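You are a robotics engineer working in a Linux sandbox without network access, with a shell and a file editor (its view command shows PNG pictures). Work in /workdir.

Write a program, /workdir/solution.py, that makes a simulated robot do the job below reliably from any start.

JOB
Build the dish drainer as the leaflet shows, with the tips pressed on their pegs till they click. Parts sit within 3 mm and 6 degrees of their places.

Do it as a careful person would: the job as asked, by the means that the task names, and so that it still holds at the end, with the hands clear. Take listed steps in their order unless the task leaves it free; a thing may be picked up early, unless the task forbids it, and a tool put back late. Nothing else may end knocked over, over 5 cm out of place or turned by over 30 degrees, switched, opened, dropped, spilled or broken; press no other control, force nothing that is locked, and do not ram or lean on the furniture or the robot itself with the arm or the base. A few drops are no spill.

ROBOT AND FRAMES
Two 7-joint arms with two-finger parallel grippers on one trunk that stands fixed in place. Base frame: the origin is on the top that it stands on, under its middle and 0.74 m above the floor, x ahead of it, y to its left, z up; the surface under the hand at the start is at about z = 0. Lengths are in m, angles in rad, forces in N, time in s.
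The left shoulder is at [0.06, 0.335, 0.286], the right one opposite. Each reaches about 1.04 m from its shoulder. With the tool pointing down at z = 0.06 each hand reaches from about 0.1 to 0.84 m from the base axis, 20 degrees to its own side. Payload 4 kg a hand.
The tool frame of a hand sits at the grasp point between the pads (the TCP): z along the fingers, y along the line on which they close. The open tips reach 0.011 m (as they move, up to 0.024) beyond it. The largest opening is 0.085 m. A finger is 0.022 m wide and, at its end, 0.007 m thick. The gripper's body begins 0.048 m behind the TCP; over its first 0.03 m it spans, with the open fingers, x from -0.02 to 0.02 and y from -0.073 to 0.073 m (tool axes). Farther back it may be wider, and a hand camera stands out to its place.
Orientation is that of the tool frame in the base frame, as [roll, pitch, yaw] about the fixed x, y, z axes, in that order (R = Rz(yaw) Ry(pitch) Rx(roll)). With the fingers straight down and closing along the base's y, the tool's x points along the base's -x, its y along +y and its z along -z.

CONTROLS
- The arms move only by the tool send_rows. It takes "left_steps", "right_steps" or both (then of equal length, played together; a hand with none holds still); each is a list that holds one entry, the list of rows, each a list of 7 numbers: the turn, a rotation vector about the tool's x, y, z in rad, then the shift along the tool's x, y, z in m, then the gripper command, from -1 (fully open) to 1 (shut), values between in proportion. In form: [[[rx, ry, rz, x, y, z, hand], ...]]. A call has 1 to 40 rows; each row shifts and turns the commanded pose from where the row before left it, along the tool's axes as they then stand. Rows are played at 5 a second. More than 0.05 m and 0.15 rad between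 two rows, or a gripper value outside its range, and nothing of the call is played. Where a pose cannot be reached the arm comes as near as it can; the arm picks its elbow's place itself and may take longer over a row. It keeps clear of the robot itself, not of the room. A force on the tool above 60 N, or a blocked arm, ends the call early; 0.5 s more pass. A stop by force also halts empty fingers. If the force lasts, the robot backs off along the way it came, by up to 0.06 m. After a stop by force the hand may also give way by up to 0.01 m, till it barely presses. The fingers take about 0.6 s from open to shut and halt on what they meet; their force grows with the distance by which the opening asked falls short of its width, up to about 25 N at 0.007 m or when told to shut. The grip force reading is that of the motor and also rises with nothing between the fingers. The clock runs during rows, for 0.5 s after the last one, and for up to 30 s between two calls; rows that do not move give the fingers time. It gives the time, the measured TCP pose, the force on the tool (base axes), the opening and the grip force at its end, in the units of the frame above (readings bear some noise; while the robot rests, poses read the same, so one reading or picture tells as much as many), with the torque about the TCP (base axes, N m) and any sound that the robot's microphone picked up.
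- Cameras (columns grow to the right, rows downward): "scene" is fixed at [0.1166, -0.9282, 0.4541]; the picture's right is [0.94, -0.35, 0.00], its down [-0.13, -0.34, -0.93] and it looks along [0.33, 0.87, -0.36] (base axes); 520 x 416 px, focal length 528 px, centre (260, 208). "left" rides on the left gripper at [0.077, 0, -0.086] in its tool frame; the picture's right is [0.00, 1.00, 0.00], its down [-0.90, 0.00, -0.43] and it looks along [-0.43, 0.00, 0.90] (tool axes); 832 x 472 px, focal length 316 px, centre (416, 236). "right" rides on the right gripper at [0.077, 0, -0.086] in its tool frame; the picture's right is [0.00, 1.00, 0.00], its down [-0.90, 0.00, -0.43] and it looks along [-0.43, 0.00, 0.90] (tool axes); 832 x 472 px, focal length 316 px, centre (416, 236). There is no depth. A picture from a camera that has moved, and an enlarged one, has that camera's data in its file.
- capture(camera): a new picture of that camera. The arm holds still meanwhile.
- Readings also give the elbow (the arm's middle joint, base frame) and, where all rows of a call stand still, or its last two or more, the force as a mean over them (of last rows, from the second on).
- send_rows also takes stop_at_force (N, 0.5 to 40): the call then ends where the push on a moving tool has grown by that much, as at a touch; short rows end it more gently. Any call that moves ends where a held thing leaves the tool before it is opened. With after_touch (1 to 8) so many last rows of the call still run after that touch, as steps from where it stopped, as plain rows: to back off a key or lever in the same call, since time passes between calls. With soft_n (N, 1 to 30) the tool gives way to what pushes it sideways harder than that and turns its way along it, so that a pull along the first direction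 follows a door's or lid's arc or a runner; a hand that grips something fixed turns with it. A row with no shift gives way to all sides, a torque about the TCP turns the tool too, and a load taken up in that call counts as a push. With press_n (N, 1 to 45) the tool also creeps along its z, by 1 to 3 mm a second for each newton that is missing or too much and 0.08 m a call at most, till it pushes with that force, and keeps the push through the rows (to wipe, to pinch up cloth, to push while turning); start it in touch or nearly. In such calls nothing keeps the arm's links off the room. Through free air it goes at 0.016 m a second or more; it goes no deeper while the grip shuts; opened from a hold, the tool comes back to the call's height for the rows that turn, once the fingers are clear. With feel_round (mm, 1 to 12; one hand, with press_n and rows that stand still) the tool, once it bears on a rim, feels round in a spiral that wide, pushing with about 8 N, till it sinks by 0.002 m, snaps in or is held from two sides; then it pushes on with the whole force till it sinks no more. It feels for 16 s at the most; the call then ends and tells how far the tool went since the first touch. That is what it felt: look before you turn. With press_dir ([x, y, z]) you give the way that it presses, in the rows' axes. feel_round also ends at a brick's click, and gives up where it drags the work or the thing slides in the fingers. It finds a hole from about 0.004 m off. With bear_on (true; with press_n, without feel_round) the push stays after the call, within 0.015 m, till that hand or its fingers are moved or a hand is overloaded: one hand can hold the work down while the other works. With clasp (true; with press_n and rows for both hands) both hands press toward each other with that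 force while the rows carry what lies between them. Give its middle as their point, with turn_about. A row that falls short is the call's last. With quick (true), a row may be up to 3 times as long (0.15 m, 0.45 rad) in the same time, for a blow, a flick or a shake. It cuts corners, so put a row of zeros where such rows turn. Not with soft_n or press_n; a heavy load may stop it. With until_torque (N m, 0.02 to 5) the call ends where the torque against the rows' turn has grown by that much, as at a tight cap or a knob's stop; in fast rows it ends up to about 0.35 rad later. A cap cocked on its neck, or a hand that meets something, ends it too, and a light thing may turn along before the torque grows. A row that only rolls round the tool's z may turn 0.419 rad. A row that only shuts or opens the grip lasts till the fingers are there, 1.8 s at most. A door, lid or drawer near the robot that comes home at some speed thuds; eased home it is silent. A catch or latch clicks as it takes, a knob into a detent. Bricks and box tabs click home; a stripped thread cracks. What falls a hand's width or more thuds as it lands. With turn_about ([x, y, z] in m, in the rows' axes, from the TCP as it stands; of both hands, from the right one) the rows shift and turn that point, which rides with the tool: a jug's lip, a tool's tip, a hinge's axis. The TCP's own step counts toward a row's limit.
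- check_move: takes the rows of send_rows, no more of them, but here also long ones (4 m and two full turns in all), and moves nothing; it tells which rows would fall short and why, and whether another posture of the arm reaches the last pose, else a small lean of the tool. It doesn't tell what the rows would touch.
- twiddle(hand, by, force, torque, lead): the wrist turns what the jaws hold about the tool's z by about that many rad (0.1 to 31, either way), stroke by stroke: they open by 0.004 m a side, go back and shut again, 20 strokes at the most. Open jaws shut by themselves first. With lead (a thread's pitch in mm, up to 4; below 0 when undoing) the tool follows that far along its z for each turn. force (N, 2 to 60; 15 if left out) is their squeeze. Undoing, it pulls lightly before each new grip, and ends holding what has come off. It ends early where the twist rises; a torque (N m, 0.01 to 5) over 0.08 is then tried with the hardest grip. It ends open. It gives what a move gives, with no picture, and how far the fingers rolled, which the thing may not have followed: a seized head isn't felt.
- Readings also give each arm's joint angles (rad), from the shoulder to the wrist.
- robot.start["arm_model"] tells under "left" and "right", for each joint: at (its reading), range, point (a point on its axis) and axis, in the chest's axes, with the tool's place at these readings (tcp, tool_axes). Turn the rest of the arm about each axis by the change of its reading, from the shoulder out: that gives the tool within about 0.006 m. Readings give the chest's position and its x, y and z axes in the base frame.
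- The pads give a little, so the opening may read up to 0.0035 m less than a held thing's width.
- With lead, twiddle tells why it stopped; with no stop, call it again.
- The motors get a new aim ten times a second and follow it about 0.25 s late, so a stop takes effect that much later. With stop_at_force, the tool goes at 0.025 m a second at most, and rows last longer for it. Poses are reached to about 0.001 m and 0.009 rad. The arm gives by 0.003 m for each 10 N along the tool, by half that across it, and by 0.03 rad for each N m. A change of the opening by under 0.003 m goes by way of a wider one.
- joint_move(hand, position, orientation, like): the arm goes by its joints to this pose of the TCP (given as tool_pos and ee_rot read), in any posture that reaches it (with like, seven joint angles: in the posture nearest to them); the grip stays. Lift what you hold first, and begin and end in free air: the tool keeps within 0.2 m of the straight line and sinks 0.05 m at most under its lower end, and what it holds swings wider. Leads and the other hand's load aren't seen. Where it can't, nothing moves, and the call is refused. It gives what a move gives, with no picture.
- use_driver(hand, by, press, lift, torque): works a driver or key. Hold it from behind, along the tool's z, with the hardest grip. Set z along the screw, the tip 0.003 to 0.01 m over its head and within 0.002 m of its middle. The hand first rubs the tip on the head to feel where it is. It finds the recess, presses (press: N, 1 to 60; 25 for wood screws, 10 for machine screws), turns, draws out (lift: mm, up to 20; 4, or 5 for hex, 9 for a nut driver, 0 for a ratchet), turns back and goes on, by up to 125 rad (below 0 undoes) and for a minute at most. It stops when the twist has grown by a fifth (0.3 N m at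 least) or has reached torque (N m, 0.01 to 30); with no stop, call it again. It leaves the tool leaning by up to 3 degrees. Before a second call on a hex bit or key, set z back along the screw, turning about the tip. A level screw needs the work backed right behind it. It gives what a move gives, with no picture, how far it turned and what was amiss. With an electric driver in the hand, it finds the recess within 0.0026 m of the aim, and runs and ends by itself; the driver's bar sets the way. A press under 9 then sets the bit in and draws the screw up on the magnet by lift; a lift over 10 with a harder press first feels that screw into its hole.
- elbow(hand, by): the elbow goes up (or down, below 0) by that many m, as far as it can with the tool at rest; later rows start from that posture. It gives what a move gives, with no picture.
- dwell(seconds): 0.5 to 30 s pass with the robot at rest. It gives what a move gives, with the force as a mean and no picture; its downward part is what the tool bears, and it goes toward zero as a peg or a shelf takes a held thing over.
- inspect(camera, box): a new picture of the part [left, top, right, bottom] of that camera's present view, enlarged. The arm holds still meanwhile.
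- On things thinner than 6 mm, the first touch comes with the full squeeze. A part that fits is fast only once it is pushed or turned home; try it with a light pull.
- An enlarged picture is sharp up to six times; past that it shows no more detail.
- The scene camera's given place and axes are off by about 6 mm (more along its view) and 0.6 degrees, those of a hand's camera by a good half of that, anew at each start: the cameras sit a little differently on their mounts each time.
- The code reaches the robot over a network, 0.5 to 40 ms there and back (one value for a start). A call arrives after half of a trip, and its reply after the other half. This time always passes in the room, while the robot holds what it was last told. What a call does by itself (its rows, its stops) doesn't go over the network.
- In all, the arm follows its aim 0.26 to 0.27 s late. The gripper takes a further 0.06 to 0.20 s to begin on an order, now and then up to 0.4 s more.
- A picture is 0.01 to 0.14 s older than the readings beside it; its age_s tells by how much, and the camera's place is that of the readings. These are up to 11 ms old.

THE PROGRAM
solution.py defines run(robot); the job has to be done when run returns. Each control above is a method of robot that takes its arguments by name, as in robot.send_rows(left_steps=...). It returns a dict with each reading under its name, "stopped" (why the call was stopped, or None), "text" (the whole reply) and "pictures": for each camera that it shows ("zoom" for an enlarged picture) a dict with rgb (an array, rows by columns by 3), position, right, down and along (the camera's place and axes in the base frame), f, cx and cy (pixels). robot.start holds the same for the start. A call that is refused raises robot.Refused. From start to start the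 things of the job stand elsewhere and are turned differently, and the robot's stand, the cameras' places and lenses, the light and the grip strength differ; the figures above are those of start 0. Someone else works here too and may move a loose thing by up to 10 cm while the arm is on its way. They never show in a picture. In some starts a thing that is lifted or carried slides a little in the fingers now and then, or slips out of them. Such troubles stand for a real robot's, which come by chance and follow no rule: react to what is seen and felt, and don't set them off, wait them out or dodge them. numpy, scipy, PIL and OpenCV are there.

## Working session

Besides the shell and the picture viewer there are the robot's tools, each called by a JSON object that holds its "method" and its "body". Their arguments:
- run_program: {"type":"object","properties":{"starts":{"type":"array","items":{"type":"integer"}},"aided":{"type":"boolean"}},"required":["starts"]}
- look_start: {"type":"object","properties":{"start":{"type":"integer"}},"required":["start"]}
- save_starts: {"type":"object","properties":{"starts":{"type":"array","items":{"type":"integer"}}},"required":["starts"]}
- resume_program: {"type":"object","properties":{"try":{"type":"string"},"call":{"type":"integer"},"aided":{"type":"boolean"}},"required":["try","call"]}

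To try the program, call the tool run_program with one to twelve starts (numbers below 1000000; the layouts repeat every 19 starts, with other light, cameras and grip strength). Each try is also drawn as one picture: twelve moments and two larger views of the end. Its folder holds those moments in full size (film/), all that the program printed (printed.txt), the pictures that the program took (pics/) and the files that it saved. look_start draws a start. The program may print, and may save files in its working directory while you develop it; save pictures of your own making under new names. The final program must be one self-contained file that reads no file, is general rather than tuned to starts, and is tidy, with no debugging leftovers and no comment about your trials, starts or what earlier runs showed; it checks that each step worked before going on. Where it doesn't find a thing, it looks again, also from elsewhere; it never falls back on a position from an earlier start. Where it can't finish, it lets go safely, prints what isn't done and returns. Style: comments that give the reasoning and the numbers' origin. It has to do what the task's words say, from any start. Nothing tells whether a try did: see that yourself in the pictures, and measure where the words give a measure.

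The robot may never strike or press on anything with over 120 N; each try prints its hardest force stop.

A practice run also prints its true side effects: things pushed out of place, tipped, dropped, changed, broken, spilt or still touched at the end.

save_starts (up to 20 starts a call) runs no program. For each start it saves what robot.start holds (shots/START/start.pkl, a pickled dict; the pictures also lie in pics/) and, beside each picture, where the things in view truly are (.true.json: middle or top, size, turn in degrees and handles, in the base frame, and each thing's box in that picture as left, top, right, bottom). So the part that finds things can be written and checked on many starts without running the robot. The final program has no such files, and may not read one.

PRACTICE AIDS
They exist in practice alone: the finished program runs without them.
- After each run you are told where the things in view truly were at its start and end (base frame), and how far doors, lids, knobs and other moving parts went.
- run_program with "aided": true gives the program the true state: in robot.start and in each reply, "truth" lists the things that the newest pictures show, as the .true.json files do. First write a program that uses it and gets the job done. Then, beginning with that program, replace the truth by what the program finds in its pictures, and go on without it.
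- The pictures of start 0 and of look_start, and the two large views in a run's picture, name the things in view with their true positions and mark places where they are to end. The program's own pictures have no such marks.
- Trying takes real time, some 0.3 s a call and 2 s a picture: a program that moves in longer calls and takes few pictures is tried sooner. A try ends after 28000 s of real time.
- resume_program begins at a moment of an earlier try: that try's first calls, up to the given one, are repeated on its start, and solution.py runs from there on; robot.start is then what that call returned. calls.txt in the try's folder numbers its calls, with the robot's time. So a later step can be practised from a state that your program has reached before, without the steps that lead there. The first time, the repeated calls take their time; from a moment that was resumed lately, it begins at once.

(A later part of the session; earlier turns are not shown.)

```bash
cd /workdir; cat dev/src/f_bench.py
```

```text
# ---------------------------------------------------------------------------------------------
# The drainer's seats, and what is known of the table
# ---------------------------------------------------------------------------------------------

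HOLE_DEPTH = 22
TIP_BORE = 14.4


class Seat:
    """A place in the drainer. `depth` is how far its part sinks from the first touch till home."""

    def __init__(self, name, kind, depth_mm, offset, on=()):
        self.name, self.kind, self.depth = name, kind, depth_mm * MM
        self.offset = offset
        self.on = on  # the seats whose parts carry this one; the tray if there are none
        self.part = None
        self.clicked = False
        self.done = False

    def bases(self, tray):
        return [seat.part for seat in self.on] or [tray]

    def pose(self, tray):
        if len(self.on) < 2:
            return self.bases(tray)[0].pose @ self.offset
        a, b = [(nearest_like("rail", rail.pose, tray.pose) @ self.offset)[:3, 3]
                for rail in self.bases(tray)]
        return shift(*(a + b) / 2) @ turn(z=np.arctan2(b[1] - a[1], b[0] - a[0]))


def leaflet_seats():
    """The seats in the leaflet's order. Each hoop goes in while one of its sides is still free."""
    def at(x=0.0, y=0.0, z=0.0, yaw=0.0):
        return shift(x * MM, y * MM, z * MM) @ turn(z=yaw * DEG)

    rails = [Seat(f"rail {k + 1}", "rail", 29 - FLOOR, at(RAIL_X, s * RAIL_Y, FLOOR))
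             for k, s in enumerate((1, -1))]
    hoops = [Seat(f"hoop {k + 3}", "low hoop" if k > 0 else "tall hoop", HOLE_DEPTH,
                  at(k * HOOP_PITCH, 0, 22 - HOLE_DEPTH), rails) for k in (1, 0, -1, -2, 2)]
    pegs = [Seat(f"peg {k + 1}", "peg", 30 - FLOOR, at(SOCKET_X, s * SOCKET_Y, FLOOR))
            for k, s in enumerate((1, 0, -1))]
    tips = [Seat(f"tip {k + 1}", "tip", TIP_BORE, at(z=100 - TIP_BORE), [peg])
            for k, peg in enumerate(pegs)]
    cup = Seat("cup", "cup", 20 - FLOOR, at(CUP_X, 0, FLOOR, 90))
    dividers = [Seat(f"divider {k + 1}", "divider", 76.5, at(s * SLOT_Y, 0, 3, 90), [cup])
                for k, s in enumerate((1, -1))]
    return rails + hoops + pegs + tips + [cup] + dividers


def nearest_like(kind, goal, pose):
    """Of the poses that are as good as `goal` for such a part, the one nearest to `pose`."""
    angle = heading(inverse(goal) @ pose)
    return goal @ turn(z=angle if kind in ROUND_KINDS else np.round(angle / np.pi) * np.pi)


def box_round(pose, half_x, half_y, heights):
    return apply(pose, block(half_x, half_y, heights) * MM)


def camera_down(x, y, height, yaw):
    """The tool's pose with its camera at this place, looking straight down."""
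    pose = tool_pose([0, 0, 0], yaw) @ turn(y=np.arctan2(0.43, 0.90))
    return shift(*(np.array([x, y, height]) - apply(pose, [0.077, 0, -0.086]))) @ pose


# Camera places (x, y, winding in degrees), 0.47 m up, that together show the whole table, and a
# second set for what the first leaves hidden.
SURVEYS = [{"left": [(0.38, 0.30, 270), (0.38, 0.36, 90), (0.38, 0.08, 90)],
            "right": [(0.38, -0.50, 270), (0.38, -0.38, 90), (0.38, -0.12, 90)]},
           {"left": [(0.52, 0.35, 180), (0.30, 0.15, 120), (0.50, 0.10, 90)],
            "right": [(0.55, -0.45, 180), (0.30, -0.55, 120), (0.28, -0.15, 120), (0.52, -0.2, 90)]}]
EMPTY = 1.2 * MM  # the thinnest thing held, the cup's wall, reads 2.6 mm


class Bench:
    """The arms and the things round them: moves among these, and looks that keep track of them."""

    def __init__(self, robot):
        self.state = dict(robot.start)
        self.arms = [Arm(robot, self.state, side) for side in ("left", "right")]
        self.seats = leaflet_seats()
        self.area = (np.array([0.03, -0.75]), np.array([WALL_X, 0.55]))
        self.tray = None
        self.tray_for = {}  # where each arm found it
        self.seen_by = None  # the arm whose measure of the drainer holds now
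        self.fixtures = [Thing("robot", np.eye(4), ROBOT_SHAPE)]
        self.loose = []
        self.astray = None  # a part that has to be looked for, at the pose where it last was
        self.working = None
        self.grip = None  # while a part is held

    def drainer(self):
        return [thing for thing in [self.tray] + [seat.part for seat in self.seats] if thing]

    def things(self, but=None):
        """All that is known to be in the working arm's way."""
        hands = [arm.hand() for arm in self.arms if self.is_out(arm) and arm is not self.working]
        return [thing for thing in self.drainer() + self.loose + self.fixtures + hands
                if thing is not but]

    def shift_drainer(self, change):
        for thing in self.drainer():
            thing.pose = change @ thing.pose

    def lose(self, thing, text):
        """Notes that a part has to be looked for, and gives the trouble to raise."""
        self.loose = [other for other in self.loose if other is not thing]
        self.astray = thing
        return Trouble(text)

    # Getting about

    def check_hold(self):
        grip = self.grip
        if grip:
            grip.thing.pose = grip.arm.pose @ grip.held
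            if grip.arm.opening < EMPTY:
                note('  DROPPED !!', pp(grip.thing.pose), grip.arm.opening, self.state['clock'])  # LOG
                self.grip = None
                raise self.lose(grip.thing, "it slipped out of the fingers")

    def move(self, arm, poses):
        stopped = arm.follow(poses)
        if stopped:
            arm.follow([])  # the fingers need a moment to show whether they are empty
        self.check_hold()
        if stopped:
            raise Trouble(f"the {arm.side} arm was stopped on its way: {stopped}")

    def go(self, arm, goal):
        """Takes the hand to a pose, over all that is on the table."""
        grip = self.grip if self.grip and self.grip.arm is arm else None
        load = moved(grip.thing.shape, grip.held) if grip else ()
        cloud = cloud_of(self.things(grip and grip.thing))
        way = sum(route(arm, goal, cloud, load), [])
        if (arm.has_strayed() and not grip) or not arm.reaches(way):
            # A move by the joints may sink by 0.05 m; from 0.33 m it still clears the leaflet.
            note('    by joints !!', arm.read('joint angles'))  # LOG
            rise, _, way = route(arm, goal, cloud, load, 0.33)
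            self.move(arm, rise)
            arm.unfold(way[0])
        self.move(arm, way)
        if distance(arm.pose, goal) > 8 * MM or angle_between(arm.pose, goal) > 3 * DEG:
            arm.failed.append(goal)
            raise Trouble(f"the {arm.side} arm fell short of its pose")

    def rest_pose(self, arm):
        return camera_down(0.36, arm.sign * 0.42, 0.47, arm.sign * np.pi / 2)

    def is_out(self, arm):
        return distance(arm.pose, self.rest_pose(arm)) > 0.03

    def other(self, arm):
        return self.arms[arm is self.arms[0]]

    def take_over(self, arm):
        """Clears the other arm away unless it holds a part. The arms disagree by a millimetre or
        two about where the tray is, so the drainer is shifted to where this one found it."""
        other = self.other(arm)
        if self.is_out(other) and not (self.grip and self.grip.arm is other):
            self.working = other
            self.go(other, self.rest_pose(other))
        if len(self.tray_for) == 2:
            self.shift_drainer(self.tray_for[arm] @ inverse(self.tray_for[self.seen_by]))
        self.working = self.seen_by = arm

    def unfold(self):
        for arm in self.arms:
            arm.follow(straight(arm.pose, raised(arm.pose, max(0.40 - arm.pose[2, 3], 0)), 0.04))
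        for arm in sorted(self.arms, key=lambda arm: -abs(arm.pose[1, 3])):
            arm.unfold(self.rest_pose(arm))

    # Looking

    def survey(self, spots):
        views = []
        for arm in sorted(self.arms, key=lambda arm: self.working not in (None, arm)):
            self.take_over(arm)
            arm.set_opening(FULL_OPENING)
            for x, y, winding in spots[arm.side]:
                self.go(arm, camera_down(x, y, 0.47, arm.sign * winding * DEG))
                views.append(arm.look())
        return views

    def look_from(self, target, away, windings, points=None, aside=0.0):
        """The working arm's views of a target, one for each winding that it has room for."""
        arm, views = self.working, []
        for winding in windings:
            cloud = cloud_of(self.things(self.grip and self.grip.thing))
            pose = viewpoint(arm, target, away, winding, cloud, aside)
            if pose is not None:
                self.go(arm, pose)
                views.append(arm.look(points))
        return views

    def look_round(self, target, away, points=None, aside=0.0):
        """Views of a target from three sides, by an arm that is near it. Views from further
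        `aside` tell heights better."""
        if not self.grip:
            far = self.working.sign * target[1] < -0.08
            self.take_over(self.other(self.working) if far else self.working)
            self.working.set_opening(FULL_OPENING)
        wound = self.working.polar(self.working.pose)[2] > np.pi
        return self.look_from(target, away, (60, 180, 300)[::-1 if wound else 1], points, aside)

    def calibrate(self, arm):
        """Looks at the tray from four sides and two heights, since errors of the camera's mount
        turn with the hand and errors of its aim grow with the distance."""
        self.take_over(arm)
        views = []
        for winding, height, x, half in ((60, 0.25, 0, 175), (140, 0.11, 90, 80),
                                         (220, 0.25, 0, 175), (300, 0.11, 90, 80)):
            middle = self.tray.pose @ shift(x * MM)
            views += self.look_from(middle[:3, 3], height, [winding],
                                    box_round(middle, half, 80, (20,)))
        share = calibrate(arm.lens, self.tray, views, self.things())
        note('calibrated', arm.side, len(views), share, pp(self.tray.pose), step_of(arm.lens.offset) * 1000, arm.lens.scale * 100)  # LOG
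        self.tray_for[arm] = self.tray.pose
        return share > 0.6

    def take_stock(self, views):
        """Finds the holders and the parts that are not known yet; tells whether all are now. The
        large things come first, so that no bit of them is taken for a small one."""
        def count(kind):
            return sum(thing.kind == kind for thing in self.things())

        for holder in [holder for holder in SLOTS if not count(holder)]:
            for full in find_upright("full " + holder, 1, views, self.things(), self.area):
                parts = [Thing(kind, full.pose @ slot) for kind, slot in SLOTS[holder]]
                self.fixtures.append(Thing(holder, full.pose))
                self.loose += parts
                for part in parts:
                    part.holder = self.fixtures[-1]
                    refit(part, views, self.things(), 3)
        for kind, wanted in ON_THE_TABLE.items():
            if count(kind) < wanted:
                self.loose += find_upright(kind, wanted - count(kind), views, self.things(), self.area)
        return len(self.loose) == len(self.seats)

    def get_bearings(self):
        self.unfold()
        views = []
        for spots in SURVEYS:
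            views += self.survey(spots)
            # The dark tray and the pale leaflet stand out less from the table than the parts do.
            trays = find_upright("tray and rim", 1, views, self.things(), self.area, 0.28)
            if trays:
                break
        else:
            raise Trouble("the tray was not found")
        self.tray = Thing("tray", trays[0].pose)
        x, y, _ = self.tray.pose[:3, 3]
        # This table ends 0.58 m right of the tray; the neighbour's things begin 0.55 m left of it.
        self.area = (np.array([0.03, y - 0.6]), np.array([WALL_X, y + 0.52]))
        self.fixtures.append(Thing("neighbour", shift(x, y)))
        self.fixtures += find_upright("leaflet", 1, views, self.things(), self.area, 0.2)
        for arm in self.arms[::-1]:
            if not (self.calibrate(arm) or self.calibrate(arm)):
                raise Trouble(f"the {arm.side} camera's pictures of the tray don't agree")
        if not self.take_stock(views):
            self.take_stock(views + self.survey(SURVEYS[1]))

    def follow_drainer(self, view):
        """Follows the drainer if it was pushed a little; tells whether it may be there still."""
        to_tray = inverse(self.tray.pose)
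        whole = Thing("drainer", self.tray.pose, [
            solid for thing in self.drainer() for solid in moved(thing.shape, to_tray @ thing.pose)
            if solid.stuff != "steel"])
        others = [thing for thing in self.things() if thing not in self.drainer()]
        pose, share, length = fit(whole, [view], others, spread_of(3, 3, yaw=1), 5 * MM)
        note('  drainer', (pp(pose) - pp(whole.pose))[[0, 1, 5]], share, length, '!!' if share < 0.45 else '')  # LOG
        if share > 0.4:
            self.shift_drainer(pose @ to_tray)
        return share > 0.4 or length < 0.15

    def find_drainer_again(self):
        place = self.tray.pose[:3, 3]
        views = self.look_round(place, 0.3)
        others = [thing for thing in self.things() if thing not in self.drainer()]
        for tray in find_upright("tray and rim", 1, views, others, area_round(place, 0.15), 0.28):
            self.shift_drainer(nearest_like("tray", tray.pose, self.tray.pose) @ inverse(self.tray.pose))
        for view in views:
            self.follow_drainer(view)

    def pin_down(self, kind, poses):
        """Looks closely at a place where a part may lie, and gives the part if it does."""
        middle = apply(poses[0], BODIES[kind][2][:3, 3])
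        size = np.linalg.norm(Thing(kind, poses[0]).corners() - middle, axis=1).max()
        half = size / MM + 15
        box = box_round(shift(*middle), half, half, (-half, half))
        views = self.look_round(middle, 0.08 + size, box, 0.06)
        if len(views) < 2:
            return None
        closer = guesses(kind, views, self.things(), area_round(middle, size + 0.02))
        value, thing = settle_on(kind, poses[:1] + (closer or [poses])[0], views, self.things())
        thing.pose = max(likenesses(kind, thing.pose, True), key=lambda pose: pose[2, 2].round(3))
        thing.holder = next((other for other in self.fixtures if stands_in(thing, other)), None)
        if thing.holder and kind == "divider":
            thing.pose = shift(*thing.middle()[:2], 8 * MM) @ turn(z=heading(thing.holder.pose))
        return thing if value > 0.62 else None  # true finds reach 0.75, false ones 0.5

    def find_again(self, group, views, least):
        """Follows a thing that someone may have moved, by 0.1 m at most, with those that stand in
        it. Tells whether it was found."""
        first = group[0]
        kind = first.kind
        if len(group) > 1:
            kind = f"full {kind} with " + ", ".join(sorted(thing.kind for thing in group[1:]))
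            SHAPES.setdefault(kind, sum((moved(thing.shape, inverse(first.pose) @ thing.pose)
                                         for thing in group), []))
        others = [thing for thing in self.things() if thing not in group]
        for found in find_upright(kind, 1, views, others, area_round(first.middle(), 0.14), least):
            change = found.pose @ inverse(first.pose)
            for thing in group:
                thing.pose = change @ thing.pose
            return True
        return False

    def with_its_parts(self, thing):
        return [thing] + [part for part in self.loose if part.holder is thing]

    def follow_holder(self, holder, view):
        """Follows a holder, and what stands in it, if it was pushed a little."""
        pose, share, length = fit(holder, [view], self.things(), spread_of(3, 3, yaw=2), 5 * MM)
        note('  holder', (pp(pose) - pp(holder.pose))[[0, 1, 5]], share, length, '!!' if share < 0.5 else '')  # LOG
        if share > 0.5:
            change = pose @ inverse(holder.pose)
            for thing in self.with_its_parts(holder):
                thing.pose = change @ thing.pose

    def follow_neighbours(self, lost, views):
        """What went wrong with a part may be due to something near it having been moved."""
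        for thing in self.fixtures + self.loose:
            stands = thing.kind in (*SLOTS, *ON_THE_TABLE) and lean(thing.pose) < 2 * DEG
            near = open_views(thing, views) if stands and distance(thing.pose, lost.pose) < 0.3 else []
            if near and thing is not lost.holder and is_gone(thing, near, self.things()):
                self.find_again(self.with_its_parts(thing), views, SURE)

    def search(self):
        """Looks for the part that is astray, which may lie any way: where it was, round that
        place, then over the whole table."""
        lost, self.astray = self.astray, None
        kind = lost.kind
        place = np.r_[np.clip(lost.middle()[:2], *self.area), 0]
        views = self.look_round(place, 0.3, aside=0.07)
        area = np.clip(area_round(place, 0.25), *self.area)
        self.follow_neighbours(lost, views)
        if lost.holder and self.find_again(self.with_its_parts(lost.holder) + [lost], views, LIKELY) \
                and refit(lost, views, self.things(), 3) > LIKELY:
            self.loose.append(lost)
            return
        unmoved = [[lost.pose]] if settle_on(kind, [lost.pose], views, self.things())[0] > 0.5 else []
        for spots in [None] + SURVEYS:
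            if spots:
                views, area, unmoved = views + self.survey(spots), self.area, []
            for poses in unmoved + guesses(kind, views, self.things(), area):
                thing = self.pin_down(kind, poses)
                if thing:
                    self.loose.append(thing)
                    return
        raise DeadEnd(f"the {kind} that is missing was not found")
```

```bash
cd /workdir; cat dev/src/g_job.py
```

```text
# ---------------------------------------------------------------------------------------------
# The job
# ---------------------------------------------------------------------------------------------

ATTEMPTS = 10
WELL_PLACED, TOLERANCE = 2.3 * MM, 3 * MM  # a part that is further off than the first is set right
# The aim is good to about a millimetre. If it misses twice, it is shifted by this much (mm).
NUDGES = [(0, 0), (0, 0), (0, 1), (0, -1), (1, 0), (-1, 0)]


class Job(Bench):
    # Taking a part and letting it go

    def reach_in(self, grip, goal):
        """Brings the open fingers round a part by feel, truing their aim 32 mm before it."""
        arm, before = grip.arm, backed(goal, 0.032)
        if not arm.feel_toward(before, 8):
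            arm.settle(before, within=0.8 * MM)
            if not arm.feel(goal[:3, 3] - arm.pose[:3, 3], 6) and distance(arm.pose, goal) > 3 * MM:
                arm.settle(goal, within=1.5 * MM)
        if distance(arm.pose, goal) > 4 * MM:
            note('  blocked !!', (arm.pose - goal)[:3, 3] * 1000)  # LOG
            arm.failed.append(goal)
            raise self.lose(grip.thing, "the fingers met something on their way to it")

    def shut(self, grip, goal):
        arm = grip.arm
        if grip.site.flat:
            arm.feel(7 * MM * arm.pose[:3, 2], 2, MM)
        arm.set_opening(0)
        note('  closed', arm.opening * 1000, arm.read('grip_force'), arm.read('force'), (arm.pose - goal)[:3, 3] * 1000)  # LOG
        if arm.opening < EMPTY or abs(arm.opening - grip.site.width) > 3.5 * MM:
            arm.set_opening(grip.opening)
            raise self.lose(grip.thing, "the fingers did not shut on it")
        # The pads square the part up and centre it; along them it stays where it was.
        grip.held = shift(*(inverse(arm.pose) @ goal)[:3, 3] * [1, 0, 1]) @ grip.held
        grip.thing.holder = None
        self.grip = grip

    def take(self, grip):
        """Grips a part and lifts it. Someone may move it meanwhile, so it is looked at from close
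        by and once more between the fingers."""
        arm, thing, holder = grip.arm, grip.thing, grip.thing.holder
        note('  grip', arm.side, 'cost', grip.cost, 'site', grip.site.frame[:3, 3] * 1000, grip.opening * 1000, grip.short * 1000, pp(grip.tool_for(grip.start)), pp(grip.tool_for(grip.goal)), self.state['clock'])  # LOG
        thing.pose = grip.start
        self.take_over(arm)
        arm.set_opening(grip.opening)
        self.go(arm, backed(grip.tool_for(thing.pose), 0.07))
        if holder:
            self.follow_holder(holder, arm.look())
        view = arm.look(thing.corners())
        refit(thing, [view], self.things(), 6)
        note('  pre-pick', pp(inverse(grip.start) @ thing.pose))  # LOG
        if is_gone(thing, [view], self.things()):
            raise self.lose(thing, "it is not where it was")
        grip.start, goal = thing.pose, grip.tool_for(thing.pose)
        if hand_clearance(goal, grip.opening, cloud_of(self.things(thing))) < -MM:
            raise Trouble("the hand has no room there")
        self.reach_in(grip, goal)
        if is_gone(thing, [arm.look(thing.corners())], self.things(), 0.6):  # it is dark there
            raise self.lose(thing, "it is not between the fingers")
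        self.shut(grip, goal)
        stuck = arm.feel([0, 0, 0.035], 20, 5 * MM)
        self.move(arm, [])
        if holder and not stuck:
            # The holders are so light that only a look tells whether one has come along.
            view = arm.look()
            self.follow_holder(holder, view)
            stuck = is_gone(holder, [view], self.things(), 0.7)
        if stuck:
            arm.failed.append(goal)
            arm.feel_toward(goal, 5, 3 * MM)
            self.let_go()
            thing.holder = holder
            raise self.lose(thing, "it is caught on something")

    def withdraw(self, grip):
        arm = grip.arm
        arm.set_opening(min(grip.site.width + EXIT_ROOM, FULL_OPENING))
        self.move(arm, straight(arm.pose, backed(arm.pose, 0.07), 0.015))

    def let_go(self):
        grip, self.grip = self.grip, None
        grip.thing.pose = grip.arm.pose @ grip.held
        self.withdraw(grip)

    def hand_over(self, seat):
        """Passes the held part to the other hand, which takes it from its top."""
        given = self.grip
        thing, arm = given.thing, self.other(given.arm)
        self.go(given.arm, given.tool_for(given.goal))
        self.measure_held(given.arm.look(), True)
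        grip = seat_grip([arm], thing, seat.pose(self.tray), cloud_of(self.things(thing)),
                         giver=given.arm.hand())
        if grip is None:
            given.arm.failed.append(given.arm.pose)
            raise Trouble("the other hand can't take it over")
        note('  taker', arm.side, 'cost', grip.cost, 'site', grip.site.frame[:3, 3] * 1000, pp(grip.tool_for(grip.start)), pp(grip.tool_for(grip.goal)), self.state['clock'])  # LOG
        likeness = inverse(thing.pose) @ grip.start
        self.take_over(arm)
        arm.set_opening(grip.opening)
        self.go(arm, backed(grip.tool_for(grip.start), 0.07))
        self.measure_held(arm.look(thing.corners()), True)
        goal = grip.tool_for(thing.pose @ likeness)
        self.reach_in(grip, goal)
        self.shut(grip, goal)
        # If it should not go in, it can't be set down where it was taken.
        spots = free_poses(thing.kind, np.eye(4), self.area, cloud_of(self.things(thing)))
        grip.start = min(spots, key=lambda spot: pose_cost(arm, grip.tool_for(spot)))
        self.withdraw(given)
        self.take_over(arm)

    def measure_held(self, view, search):
        """Finds the part in the fingers. Between flat pads it can slide and pitch; it can also
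        roll on a hoop's round sleeve or in a small pinch. `search` is for when it may have done
        so. Gives the share of its outline that lies on edges."""
        grip = self.grip
        thing, pads = grip.thing, grip.site.frame
        believed = grip.arm.pose @ grip.held
        loose = thing.kind.endswith("hoop") or grip.site.flat
        rolls = (0, -4, 4, -8, 8, -13, 13) if loose and thing.kind != "peg" else (0,)
        model, pitches, reach = thing.kind, (0, -8, 8), 4 * MM
        if thing.kind == "divider" and not loose:
            # Only its short end tells its pitch: too little to rank guesses, so it is sought widely.
            model, pitches, reach = "divider edge-on", (0,), (16 if search else 4) * MM
        starts = [believed] + [believed @ shift(z=-3 * MM) @ about(pads, turn(roll * DEG, pitch * DEG))
                               for roll in rolls for pitch in pitches if search]
        spread = spread_of(2, 0.7, 2, 3 if loose else 0.7, 3.5, 1.5 if grip.site.flat else 0.7)
        thing.pose, share, length = best_fit(model, starts, [view], self.things(thing),
                                             spread * (1 if search else 0.6), pads, reach)
        change = step_of(inverse(believed @ pads) @ thing.pose @ pads)  # LOG
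        note('  held', change * [1e3, 1e3, 1e3, 57.3, 57.3, 57.3], share, length, view.number, '!!' if np.abs(change / spread_of(2, 2, 2, 2.5, 2.5, 2.5)).max() > 1 else '')  # LOG
        grip.held = inverse(grip.arm.pose) @ thing.pose
        return share

    def sink(self, goal, height, force, stride):
        """Lowers the part to `height` over where the tool's pose `goal` has it, or till it meets
        something. Gives how far over that place it then is."""
        grip = self.grip
        foot = grip.held[:3, 3]

        def gap():
            return apply(grip.arm.pose, foot)[2] - apply(goal, foot)[2]

        if gap() > height:
            grip.arm.feel([0, 0, height - gap()], force, stride)
            self.check_hold()
        note('  sink', round(height * 1000), force, '->', (apply(grip.arm.pose, foot) - apply(goal, foot)) * 1000, grip.arm.read('force'))  # LOG
        return gap()

    def set_down(self, pose, short=0.0):
        """Puts the held part down at a pose outside the drainer. It may tip or roll there, so it
        has to be looked for afterwards."""
        grip = self.grip
        self.take_over(grip.arm)
        self.go(grip.arm, raised(grip.tool_for(pose), 0.04))
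        self.measure_held(grip.arm.look(), True)
        goal = grip.tool_for(pose)
        grip.arm.settle(raised(goal, 0.03), grip.held[:3, 3])
        self.sink(goal, short or -2 * MM, 3, 2 * MM)
        self.lose(grip.thing, "")
        self.let_go()

    def shove(self, thing):
        """Pushes a part that no hand can get round to where it has more room."""
        stroke = shove_for(self.arms, thing, cloud_of(self.things(thing)))
        if stroke is None:
            self.lose(thing, "")
            raise DeadEnd("there is none that a hand can get at")
        arm, first, last = stroke
        note('  shove !!', arm.side, pp(first), pp(last))  # LOG
        self.take_over(arm)
        arm.set_opening(0)
        self.go(arm, raised(first, 0.09))
        self.lose(thing, "")
        if not arm.feel([0, 0, -0.05], 4, 5 * MM):
            arm.settle(raised(first, 0.04))
            # Only a touch tells the floor's height well enough to get hold of a flat divider.
            arm.feel([0, 0, -0.044], 2, 1.5 * MM)
            arm.follow([raised(arm.pose, 1.5 * MM)])
        # Fingertips that have met a rim beside the part may still be low enough to push it.
        if distance(arm.pose, first) < max(5 * MM, 0.6 * np.ptp(thing.corners()[:, 2])):
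            arm.feel((last - first)[:3, 3], 4)
            arm.follow([shift(*(first - last)[:3, 3] * 2 * MM / distance(first, last)) @ arm.pose])
        else:
            arm.failed.append(first)
        note('  shoved to', pp(arm.pose), arm.read('force'))  # LOG
        self.move(arm, straight(arm.pose, raised(arm.pose, 0.13), 0.015))

    # Putting it in

    def home_for(self, seat, thing):
        return nearest_like(seat.kind, seat.pose(self.tray), thing.pose)

    def aim(self, seat, nudge):
        """Measures the part in the fingers and its seat in one enlarged picture, so that the
        errors of arm and camera cancel, and puts the part 4 mm over the seat's mouth. Gives the
        tool's pose with the part at home."""
        grip = self.grip
        arm, thing = grip.arm, grip.thing
        for _ in range(3):
            home = self.home_for(seat, thing)
            before = grip.tool_for(home)
            view = arm.look(np.vstack([thing.corners(), Thing(thing.kind, home).corners(),
                                       box_round(home, 45, 45, (20,))]))
            if self.measure_held(view, False) < 0.7:
                self.measure_held(view, True)
            for base in seat.bases(self.tray):
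                pose, share, length = fit(base, [view], self.things(), spread_of(1.5, 1.5, yaw=0.4),
                                          2.5 * MM, shift(*home[:3, 3]))
                note('  base', base.kind, (pp(pose) - pp(base.pose))[[0, 1, 5]], share, length)  # LOG
                if share > 0.6:
                    base.pose = pose
            goal = grip.tool_for(self.home_for(seat, thing))
            aside = shift(*home[:3, :2] @ nudge * MM)
            arm.settle(aside @ raised(goal, seat.depth + 0.004), grip.held[:3, 3])
            self.check_hold()
            if distance(goal, before) < 2 * MM:
                break
        return goal

    def enter(self, seat, goal):
        """Tells whether the part went 5 mm into its seat."""
        inside = seat.depth - 5 * MM
        if self.sink(goal, inside, 3, 1.2 * MM) < inside + 1.5 * MM:
            return True
        note('  on the rim !!')  # LOG
        if seat.kind.endswith("hoop"):
            # Feeling round would turn it in the fingers; a little more push may slide it in.
            return self.sink(goal, inside, 6, 1.2 * MM) < inside + 1.5 * MM
        self.grip.arm.press(3, 2, feel_round=3)
        return self.sink(goal, inside, 3, 1.2 * MM) < inside + 2.5 * MM

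    def push_home(self, seat, goal):
        """Brings a part that has entered its seat down. Tells whether it may be let go."""
        arm = self.grip.arm
        if seat.kind == "tip":
            # Lifting a tip that is on would draw the peg out, so it is let go in any case.
            arm.heard = ""
            for force in (4, 10, 14, 18, 24):
                if "snap" not in arm.heard:
                    self.sink(goal, -8 * MM if force > 4 else 0, force, 2 * MM)
            seat.clicked = "snap" in arm.heard
            return True
        # The arm drifts sideways under load, so the last bit is taken slowly and lightly.
        for _ in range(3):
            if self.sink(goal, 3 * MM, 5, 2.5 * MM) < 4.5 * MM \
                    and self.sink(goal, -2 * MM, 2.5, 1 * MM) < 2.5 * MM:
                break
            note('  stuck !!')  # LOG
            arm.press(4, 6, soft_n=1.5)
        else:
            return False
        if seat.kind.endswith("hoop"):
            # The holes' play lets a hoop lean by 4 degrees. A slight twist lays its legs along
            # the holes' walls, and it then stays upright.
            arm.twist(0.12)
        return True

    def place(self, seat):
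        grip = self.grip
        arm = grip.arm
        for attempt, nudge in enumerate(NUDGES):
            over = raised(grip.tool_for(nearest_like(seat.kind, seat.pose(self.tray), grip.goal)),
                          seat.depth + 0.04)
            if attempt == 0 or distance(arm.pose, over) > 0.03:
                self.go(arm, over)
            view = arm.look()
            self.measure_held(view, True)
            if not self.follow_drainer(view) and attempt % 2 == 0:
                self.find_drainer_again()
                continue
            over = raised(grip.tool_for(self.home_for(seat, grip.thing)), seat.depth + 0.008)
            blocked = arm.feel_toward(over, 8)
            self.move(arm, [])
            if not blocked:
                goal = self.aim(seat, nudge)
                if self.enter(seat, goal) and self.push_home(seat, goal):
                    return
            note('  again !!', blocked)  # LOG
            height = max(over[2, 3] + 0.025 - arm.pose[2, 3], 0.01)
            self.move(arm, straight(arm.pose, raised(arm.pose, height), 0.005))
        arm.failed.append(over)
        raise Trouble("it does not go in")

    # Checking it

    def misfit(self, seat, thing, views):
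        """Finds a part in its seat and gives how far its middle is from its place, or None if the
        views show that it isn't there."""
        home = self.home_for(seat, thing)
        pivot = shift(z=seat.depth / 2)
        hoop = thing.kind.endswith("hoop")
        starts = [home @ about(pivot, turn(x=roll * DEG)) for roll in ((0, -3, 3) if hoop else (0,))]
        spread = spread_of(1, 1, 0.7, 2, 1, 0 if thing.kind in ROUND_KINDS else 2)
        pose, share, length = best_fit(thing.kind, starts + [thing.pose], views, self.things(thing),
                                       spread, pivot)
        seen = Thing(thing.kind, pose)
        miss = np.linalg.norm(seen.middle() - Thing(thing.kind, home).middle())
        note('  placed', seat.name, pp(inverse(home) @ pose), 'miss', miss * 1000, share, length, '!!' if miss > WELL_PLACED else '')  # LOG
        if is_gone(seen, views, self.things(thing)):
            return None
        # A part that sits well stands level, whatever tilt the fit has left.
        thing.pose = pose if hoop or miss > WELL_PLACED else shift(*(pose - home)[:2, 3]) @ home
        return miss

    def correct(self, seat, thing):
        """Takes hold of a part that stands badly in its seat and pushes it home again. The fingers
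        come upright, halfway between where it is and where it belongs."""
        home = self.home_for(seat, thing)
        upright = Thing(thing.kind, raised(home, max(thing.pose[2, 3] - home[2, 3], 0)))
        grip = choose_grip(self.arms, upright, firm_sites(thing.kind), [home],
                           cloud_of(self.things(thing)), EASY)
        if grip is None:
            note('  no grip to correct !!')  # LOG
            return False
        arm, grip.thing = grip.arm, thing
        note('  correcting', arm.side, grip.cost, grip.opening)  # LOG
        pinch = apply(grip.start, grip.site.frame[:3, 3])
        aside = (apply(thing.pose @ inverse(upright.pose), pinch) - pinch) * [0.5, 0.5, 1]
        pick = shift(*aside) @ grip.tool_for(grip.start)
        self.take_over(arm)
        arm.set_opening(grip.opening)
        self.go(arm, backed(pick, 0.05))
        self.reach_in(grip, pick)
        self.shut(grip, pick)
        self.check_hold()
        goal = grip.tool_for(self.home_for(seat, thing))
        arm.settle(raised(goal, max(arm.pose[2, 3] - goal[2, 3], 2 * MM)))
        self.push_home(seat, goal)
        self.let_go()
        return True

    def finish(self, seat, thing, views=None):
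        """Checks a part that is in its seat and sets it right."""
        miss = 0.0
        for attempt in range(4):
            if seat.clicked:
                thing.pose, miss = seat.pose(self.tray), 0.0
                break
            views = views or [self.working.look(thing.corners())]
            miss = self.misfit(seat, thing, views)
            if miss is None or miss > WELL_PLACED:  # putting it in may have shifted the drainer
                self.follow_drainer(self.working.look())
                miss = self.misfit(seat, thing, views)
            if miss is None:
                raise self.lose(thing, "it is not in its seat")
            good = miss < WELL_PLACED and seat.kind != "tip"
            if good or attempt == 3 or not self.correct(seat, thing):
                break
            views = None
        self.loose.remove(thing)
        seat.part = thing
        seat.done = miss < TOLERANCE and (seat.clicked or seat.kind != "tip")

    # Choosing what to do next

    def is_in(self, seat, thing):
        x, y, z = (thing.pose - seat.pose(self.tray))[:3, 3]
        return lean(thing.pose) < 12 * DEG and np.hypot(x, y) < 6 * MM and z < seat.depth - 4 * MM

    def next_grip(self, seat, parts):
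        """The best grip on one of the parts, and where it leads: to the "seat", to the other
        "hand" or to the "table". A part that has fallen over or onto the tray comes first, since
        it may be in the way."""
        home = seat.pose(self.tray)
        fallen = [thing for thing in parts if lean(thing.pose) > 15 * DEG or (
            np.abs(apply(inverse(self.tray.pose), thing.middle())[:2]) < (0.18, 0.105)).all()]
        for group in (fallen, [thing for thing in parts if thing not in fallen]):
            clouds = [cloud_of(self.things(thing)) for thing in group]
            best, limit = None, DEAREST
            for plan, leads_to in ((seat_grip, "seat"), (handover_grip, "hand")):
                for thing, cloud in zip(group, clouds):
                    grip = plan(self.arms, thing, home, cloud, limit)
                    if grip:
                        best, limit = (grip, leads_to), grip.cost
                if limit < EASY:
                    break
            for thing, cloud in zip(group, clouds):
                if limit > 3 * EASY:
                    grip = stopover_grip(self.arms, thing, home, cloud, self.area)
                    if grip and (grip.cost < limit or not best):
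                        return grip, "table"
            if best:
                return best
        return None, None

    def advance(self, seat):
        """Does the next thing that brings a part nearer to the seat."""
        if self.grip:
            self.set_down(self.grip.start)
        if not self.astray and not any(thing.kind == seat.kind for thing in self.loose):
            self.astray = Thing(seat.kind, self.tray.pose)
        if self.astray:
            self.search()
        self.take_over(self.working)
        parts = [thing for thing in self.loose if thing.kind == seat.kind]
        for thing in parts:
            if self.is_in(seat, thing):
                return self.finish(seat, thing, self.look_round(thing.middle(), 0.14, thing.corners()))
        if parts:
            grip, leads_to = self.next_grip(seat, parts)
            if grip is None:
                return self.shove(parts[-1])
            note('  leads to', leads_to) if leads_to != 'seat' else None  # LOG
            self.take(grip)
            if leads_to == "table":
                return self.set_down(grip.goal, grip.short)
            if leads_to == "hand":
                self.hand_over(seat)
            self.place(seat)
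            self.let_go()
            self.finish(seat, grip.thing)

    def fill(self, seat):
        dead_ends = 0
        for _ in range(ATTEMPTS):
            if seat.part or dead_ends == 2:
                return
            try:
                self.advance(seat)
            except Trouble as trouble:
                print(f"{seat.name}: {trouble}")
                dead_ends += isinstance(trouble, DeadEnd)
                arm = self.working
                if not (self.grip and self.grip.arm is arm) and self.is_out(arm):
                    arm.follow(straight(arm.pose, backed(arm.pose, 0.05), 0.015))
                checkpoint(self.working.robot, self, 'trouble')  # LOG

    def inspect(self):
        """Later work may have shifted a part, so those that carry no others are looked at again
        and set right. The tips are known to be on by their clicks. Tells whether all was well."""
        views = self.look_round(self.tray.middle(), 0.24, box_round(self.tray.pose, 175, 100, (0, 115)))
        for view in views:
            self.follow_drainer(view)
        bases = [base for seat in self.seats if seat.part for base in seat.on]
        misses = {seat: self.misfit(seat, seat.part, views) for seat in self.seats
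                  if seat.part and not seat.clicked and seat not in bases}
        amiss = [seat for seat, miss in misses.items() if miss is None or miss > WELL_PLACED]
        for seat in amiss:
            self.loose.append(seat.part)
            seat.part, seat.done = None, False
            self.fill(seat)
        return not amiss

    def stand_clear(self):
        """Lets go of what may still be held, once it bears on something, and parks the hand."""
        if self.grip:
            self.grip.arm.feel([0, 0, -self.grip.arm.pose[2, 3]], 3)
            self.let_go()
        if self.working:
            self.take_over(self.working)
            self.go(self.working, self.rest_pose(self.working))

    def build(self):
        self.get_bearings()
        # A part that had to be left out may have room once the others are gone: hence twice.
        for seat in self.seats * 2:
            if not seat.part: checkpoint(self.working.robot, self, seat.name); note(seat.name)  # LOG
            if all(base.part for base in seat.on):
                self.fill(seat)
        if self.grip:
            self.set_down(self.grip.start)
        checkpoint(self.working.robot, self, 'inspect')  # LOG
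        if not self.inspect():
            self.inspect()


def run(robot):
    robot = Counting(robot)  # LOG
    job = Job(robot)
    for step in (job.build, job.stand_clear):
        try:
            step()
        except Exception as trouble:  # whatever it is, the hand still has to let go and leave
            print(f"Broke off: {trouble}")
            import traceback; note(traceback.format_exc())  # LOG
    undone = [seat.name for seat in job.seats if not seat.done]
    print(f"Not done: {', '.join(undone)}." if undone else "The drainer is built.")
```

```bash
cd /workdir; cp -r dev/src tmp/src_v8; awk 'length>100 {print FILENAME": "FNR": "$0}' solution.py; python -m pyflakes solution.py 2>&1 | head; grep -n "#" solution.py | grep -v "^[0-9]*:# ---" | grep -i -E "reach 0|finds|seen|showed|trial|start|measured|was |were " 
```

```text
solution.py: 219:     return [Solid(card, "cup"), Solid(picture, "hole"), Solid(card + [[193, -212, 0], [193, 212, 0]])]
solution.py: 439:             near += [s for s in shadows(view, [other]) if (s.high > low).all() and (s.low < high).all()]
solution.py: 591:             rows.append((slopes, wanted, found, np.full(len(found), view.pixel_size(tray.middle()))))
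solution.py: 730:             column, row = [np.int32((along * scale + np.float32(centre / 2 + 0.5)).clip(0, size - 1))
solution.py: 801:     return length > 0.025 and (value < least or np.linalg.norm(seen.middle() - thing.middle()) > 4 * MM)
solution.py: 938:         same = [place for place in places if np.linalg.norm(place[0].middle() - thing.middle()) < 0.035]
solution.py: 1138:         ends = [np.r_[self.polar(pose), pose[2, 3], yaw_and_tilt(pose)[1]] for pose in (start, goal)]
solution.py: 1315:                 @ shift((HALF_FINGER - inward) * np.sign(slant), 0, bite - finger_reach(self.width)))
solution.py: 1334:     """The grips with which a part that has fallen over is taken up, with the hand either way round."""
solution.py: 1429:             cost += max(4.9 * MM - room, 0) / (2 * MM) + 2 * (clearance(SIGHT_LINE, pose, cloud) < 0)
solution.py: 1447:         by_corner = site.flat * abs(slant) / (10 * DEG)  # slanted, only a finger's corner gets so low
solution.py: 1454:         if any(hand_clearance(raised(backed(tool, back), 1), narrow, own) < MM for back in (0, 0.015)):
solution.py: 1458:             first, picking = best_end(arm, starts, tool, site.width, [(wide, 0, 0), (narrow, 0, 1.5)],
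solution.py: 1484:     for grip, taker in sorted((offer for offer in offers if offer[0]), key=lambda offer: offer[0].cost):
solution.py: 1558:             if clearance(thing.shape, shift(*way * length + 3 * MM * UP) @ thing.pose, cloud) < -3 * MM:
solution.py: 1591:     poses = [tool_pose(target, yaw, tilt) @ shift(out, 0, -away - more) for tilt, more, out in options]
solution.py: 1686:             "right": [(0.55, -0.45, 180), (0.30, -0.55, 120), (0.28, -0.15, 120), (0.52, -0.2, 90)]}]
solution.py: 1849:                 self.loose += find_upright(kind, wanted - count(kind), views, self.things(), self.area)
solution.py: 1892:             self.shift_drainer(nearest_like("tray", tray.pose, self.tray.pose) @ inverse(self.tray.pose))
solution.py: 1945:             near = open_views(thing, views) if stands and distance(thing.pose, lost.pose) < 0.3 else []
solution.py: 1958:         if lost.holder and self.find_again(self.with_its_parts(lost.holder) + [lost], views, LIKELY) \
solution.py: 1962:         unmoved = [[lost.pose]] if settle_on(kind, [lost.pose], views, self.things())[0] > 0.5 else []
solution.py: 2092:             # Only its short end tells its pitch: too little to rank guesses, so it is sought widely.
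solution.py: 2094:         starts = [believed] + [believed @ shift(z=-3 * MM) @ about(pads, turn(roll * DEG, pitch * DEG))
solution.py: 2253:         starts = [home @ about(pivot, turn(x=roll * DEG)) for roll in ((0, -3, 3) if hoop else (0,))]
solution.py: 2356:                 return self.finish(seat, thing, self.look_round(thing.middle(), 0.14, thing.corners()))
solution.py: 2387:         views = self.look_round(self.tray.middle(), 0.24, box_round(self.tray.pose, 175, 100, (0, 115)))
python3.13: No module named pyflakes
100:# Shapes. All sizes are in mm, measured in enlarged pictures from calibrated hand cameras.
245:# Seen edge-on, a divider's end is easily mixed up with the cup's rim unless only colour counts.
621:SURE, LIKELY = 0.65, 0.42  # clarities: chance finds stay under the one, true ones over the other
787:        # Seen edge-on its turn is unsure, and a skew grip would wedge it: it stays square.
1700:        self.seen_by = None  # the arm whose measure of the drainer holds now
1911:        return thing if value > 0.62 else None  # true finds reach 0.75, false ones 0.5
2075:        # If it should not go in, it can't be set down where it was taken.
```

```bash
cd /workdir; sed -n 1318,1340p solution.py; sed -n 1608,1622p solution.py
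```

```text
def firm_sites(kind):
    """The grips with which a part is put in: from above, and a lying tip from its side."""
    x, y, z = np.eye(3)
    if kind == "rail":
        return [Site((along, 0, 14), y, z, 22, depth, abs(along) / 40 + (9 - depth) / 3)
                for along in range(-72, 73, 18) for depth in (9, 6)]
    if kind == "tip":
        return [Site((0, 0, 12), y, z, 21, 7, 0), Site((0, 0, 12), y, z, 21, 4.5, 1.5),
                Site((0, 0, 9), y, x, 21, 7.5, 3)]
    point, width, depth = {"low hoop": ((0, 0, 70), 12, 12), "tall hoop": ((0, 0, 105), 12, 12),
                           "peg": ((0, 0, 85), 12, 14), "cup": ((0, 23.5, 68), 3, 12),
                           "divider": ((0, 0, 80), 4, 12)}[kind]
    return [Site(point, y, z, width, depth - less, less / 3) for less in (0, 3)]


def spare_sites(thing):
    """The grips with which a part that has fallen over is taken up, with the hand either way round."""
    x, y, z = np.eye(3)
    if thing.kind == "rail":
        sites = [((along, 3, 11), z, y, 22, 7, abs(along) / 40) for along in (45, -45, 80, -80)]
    elif thing.kind == "peg":
        sites = [((0, 0, up), y, x, width, width / 3, abs(up - 52) / 30, True)
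                 for up, width in ((52, 12), (22, 16), (65, 12), (85, 12))]
                         for end in (start, goal)]
        way = arm.swing(rise[-1], descent[-1])
        if all(hand_clearance(pose, arm.opening, cloud) > room - 5 * MM
               and (not load or clearance(load, pose, cloud) > room) for pose in way[::-1]):
            return rise[1:], way, descent[::-1]
    raise Trouble("there is no free way for the hand")


# ---------------------------------------------------------------------------------------------
# The drainer's seats, and what is known of the table
# ---------------------------------------------------------------------------------------------

HOLE_DEPTH = 22
TIP_BORE = 14.4
```

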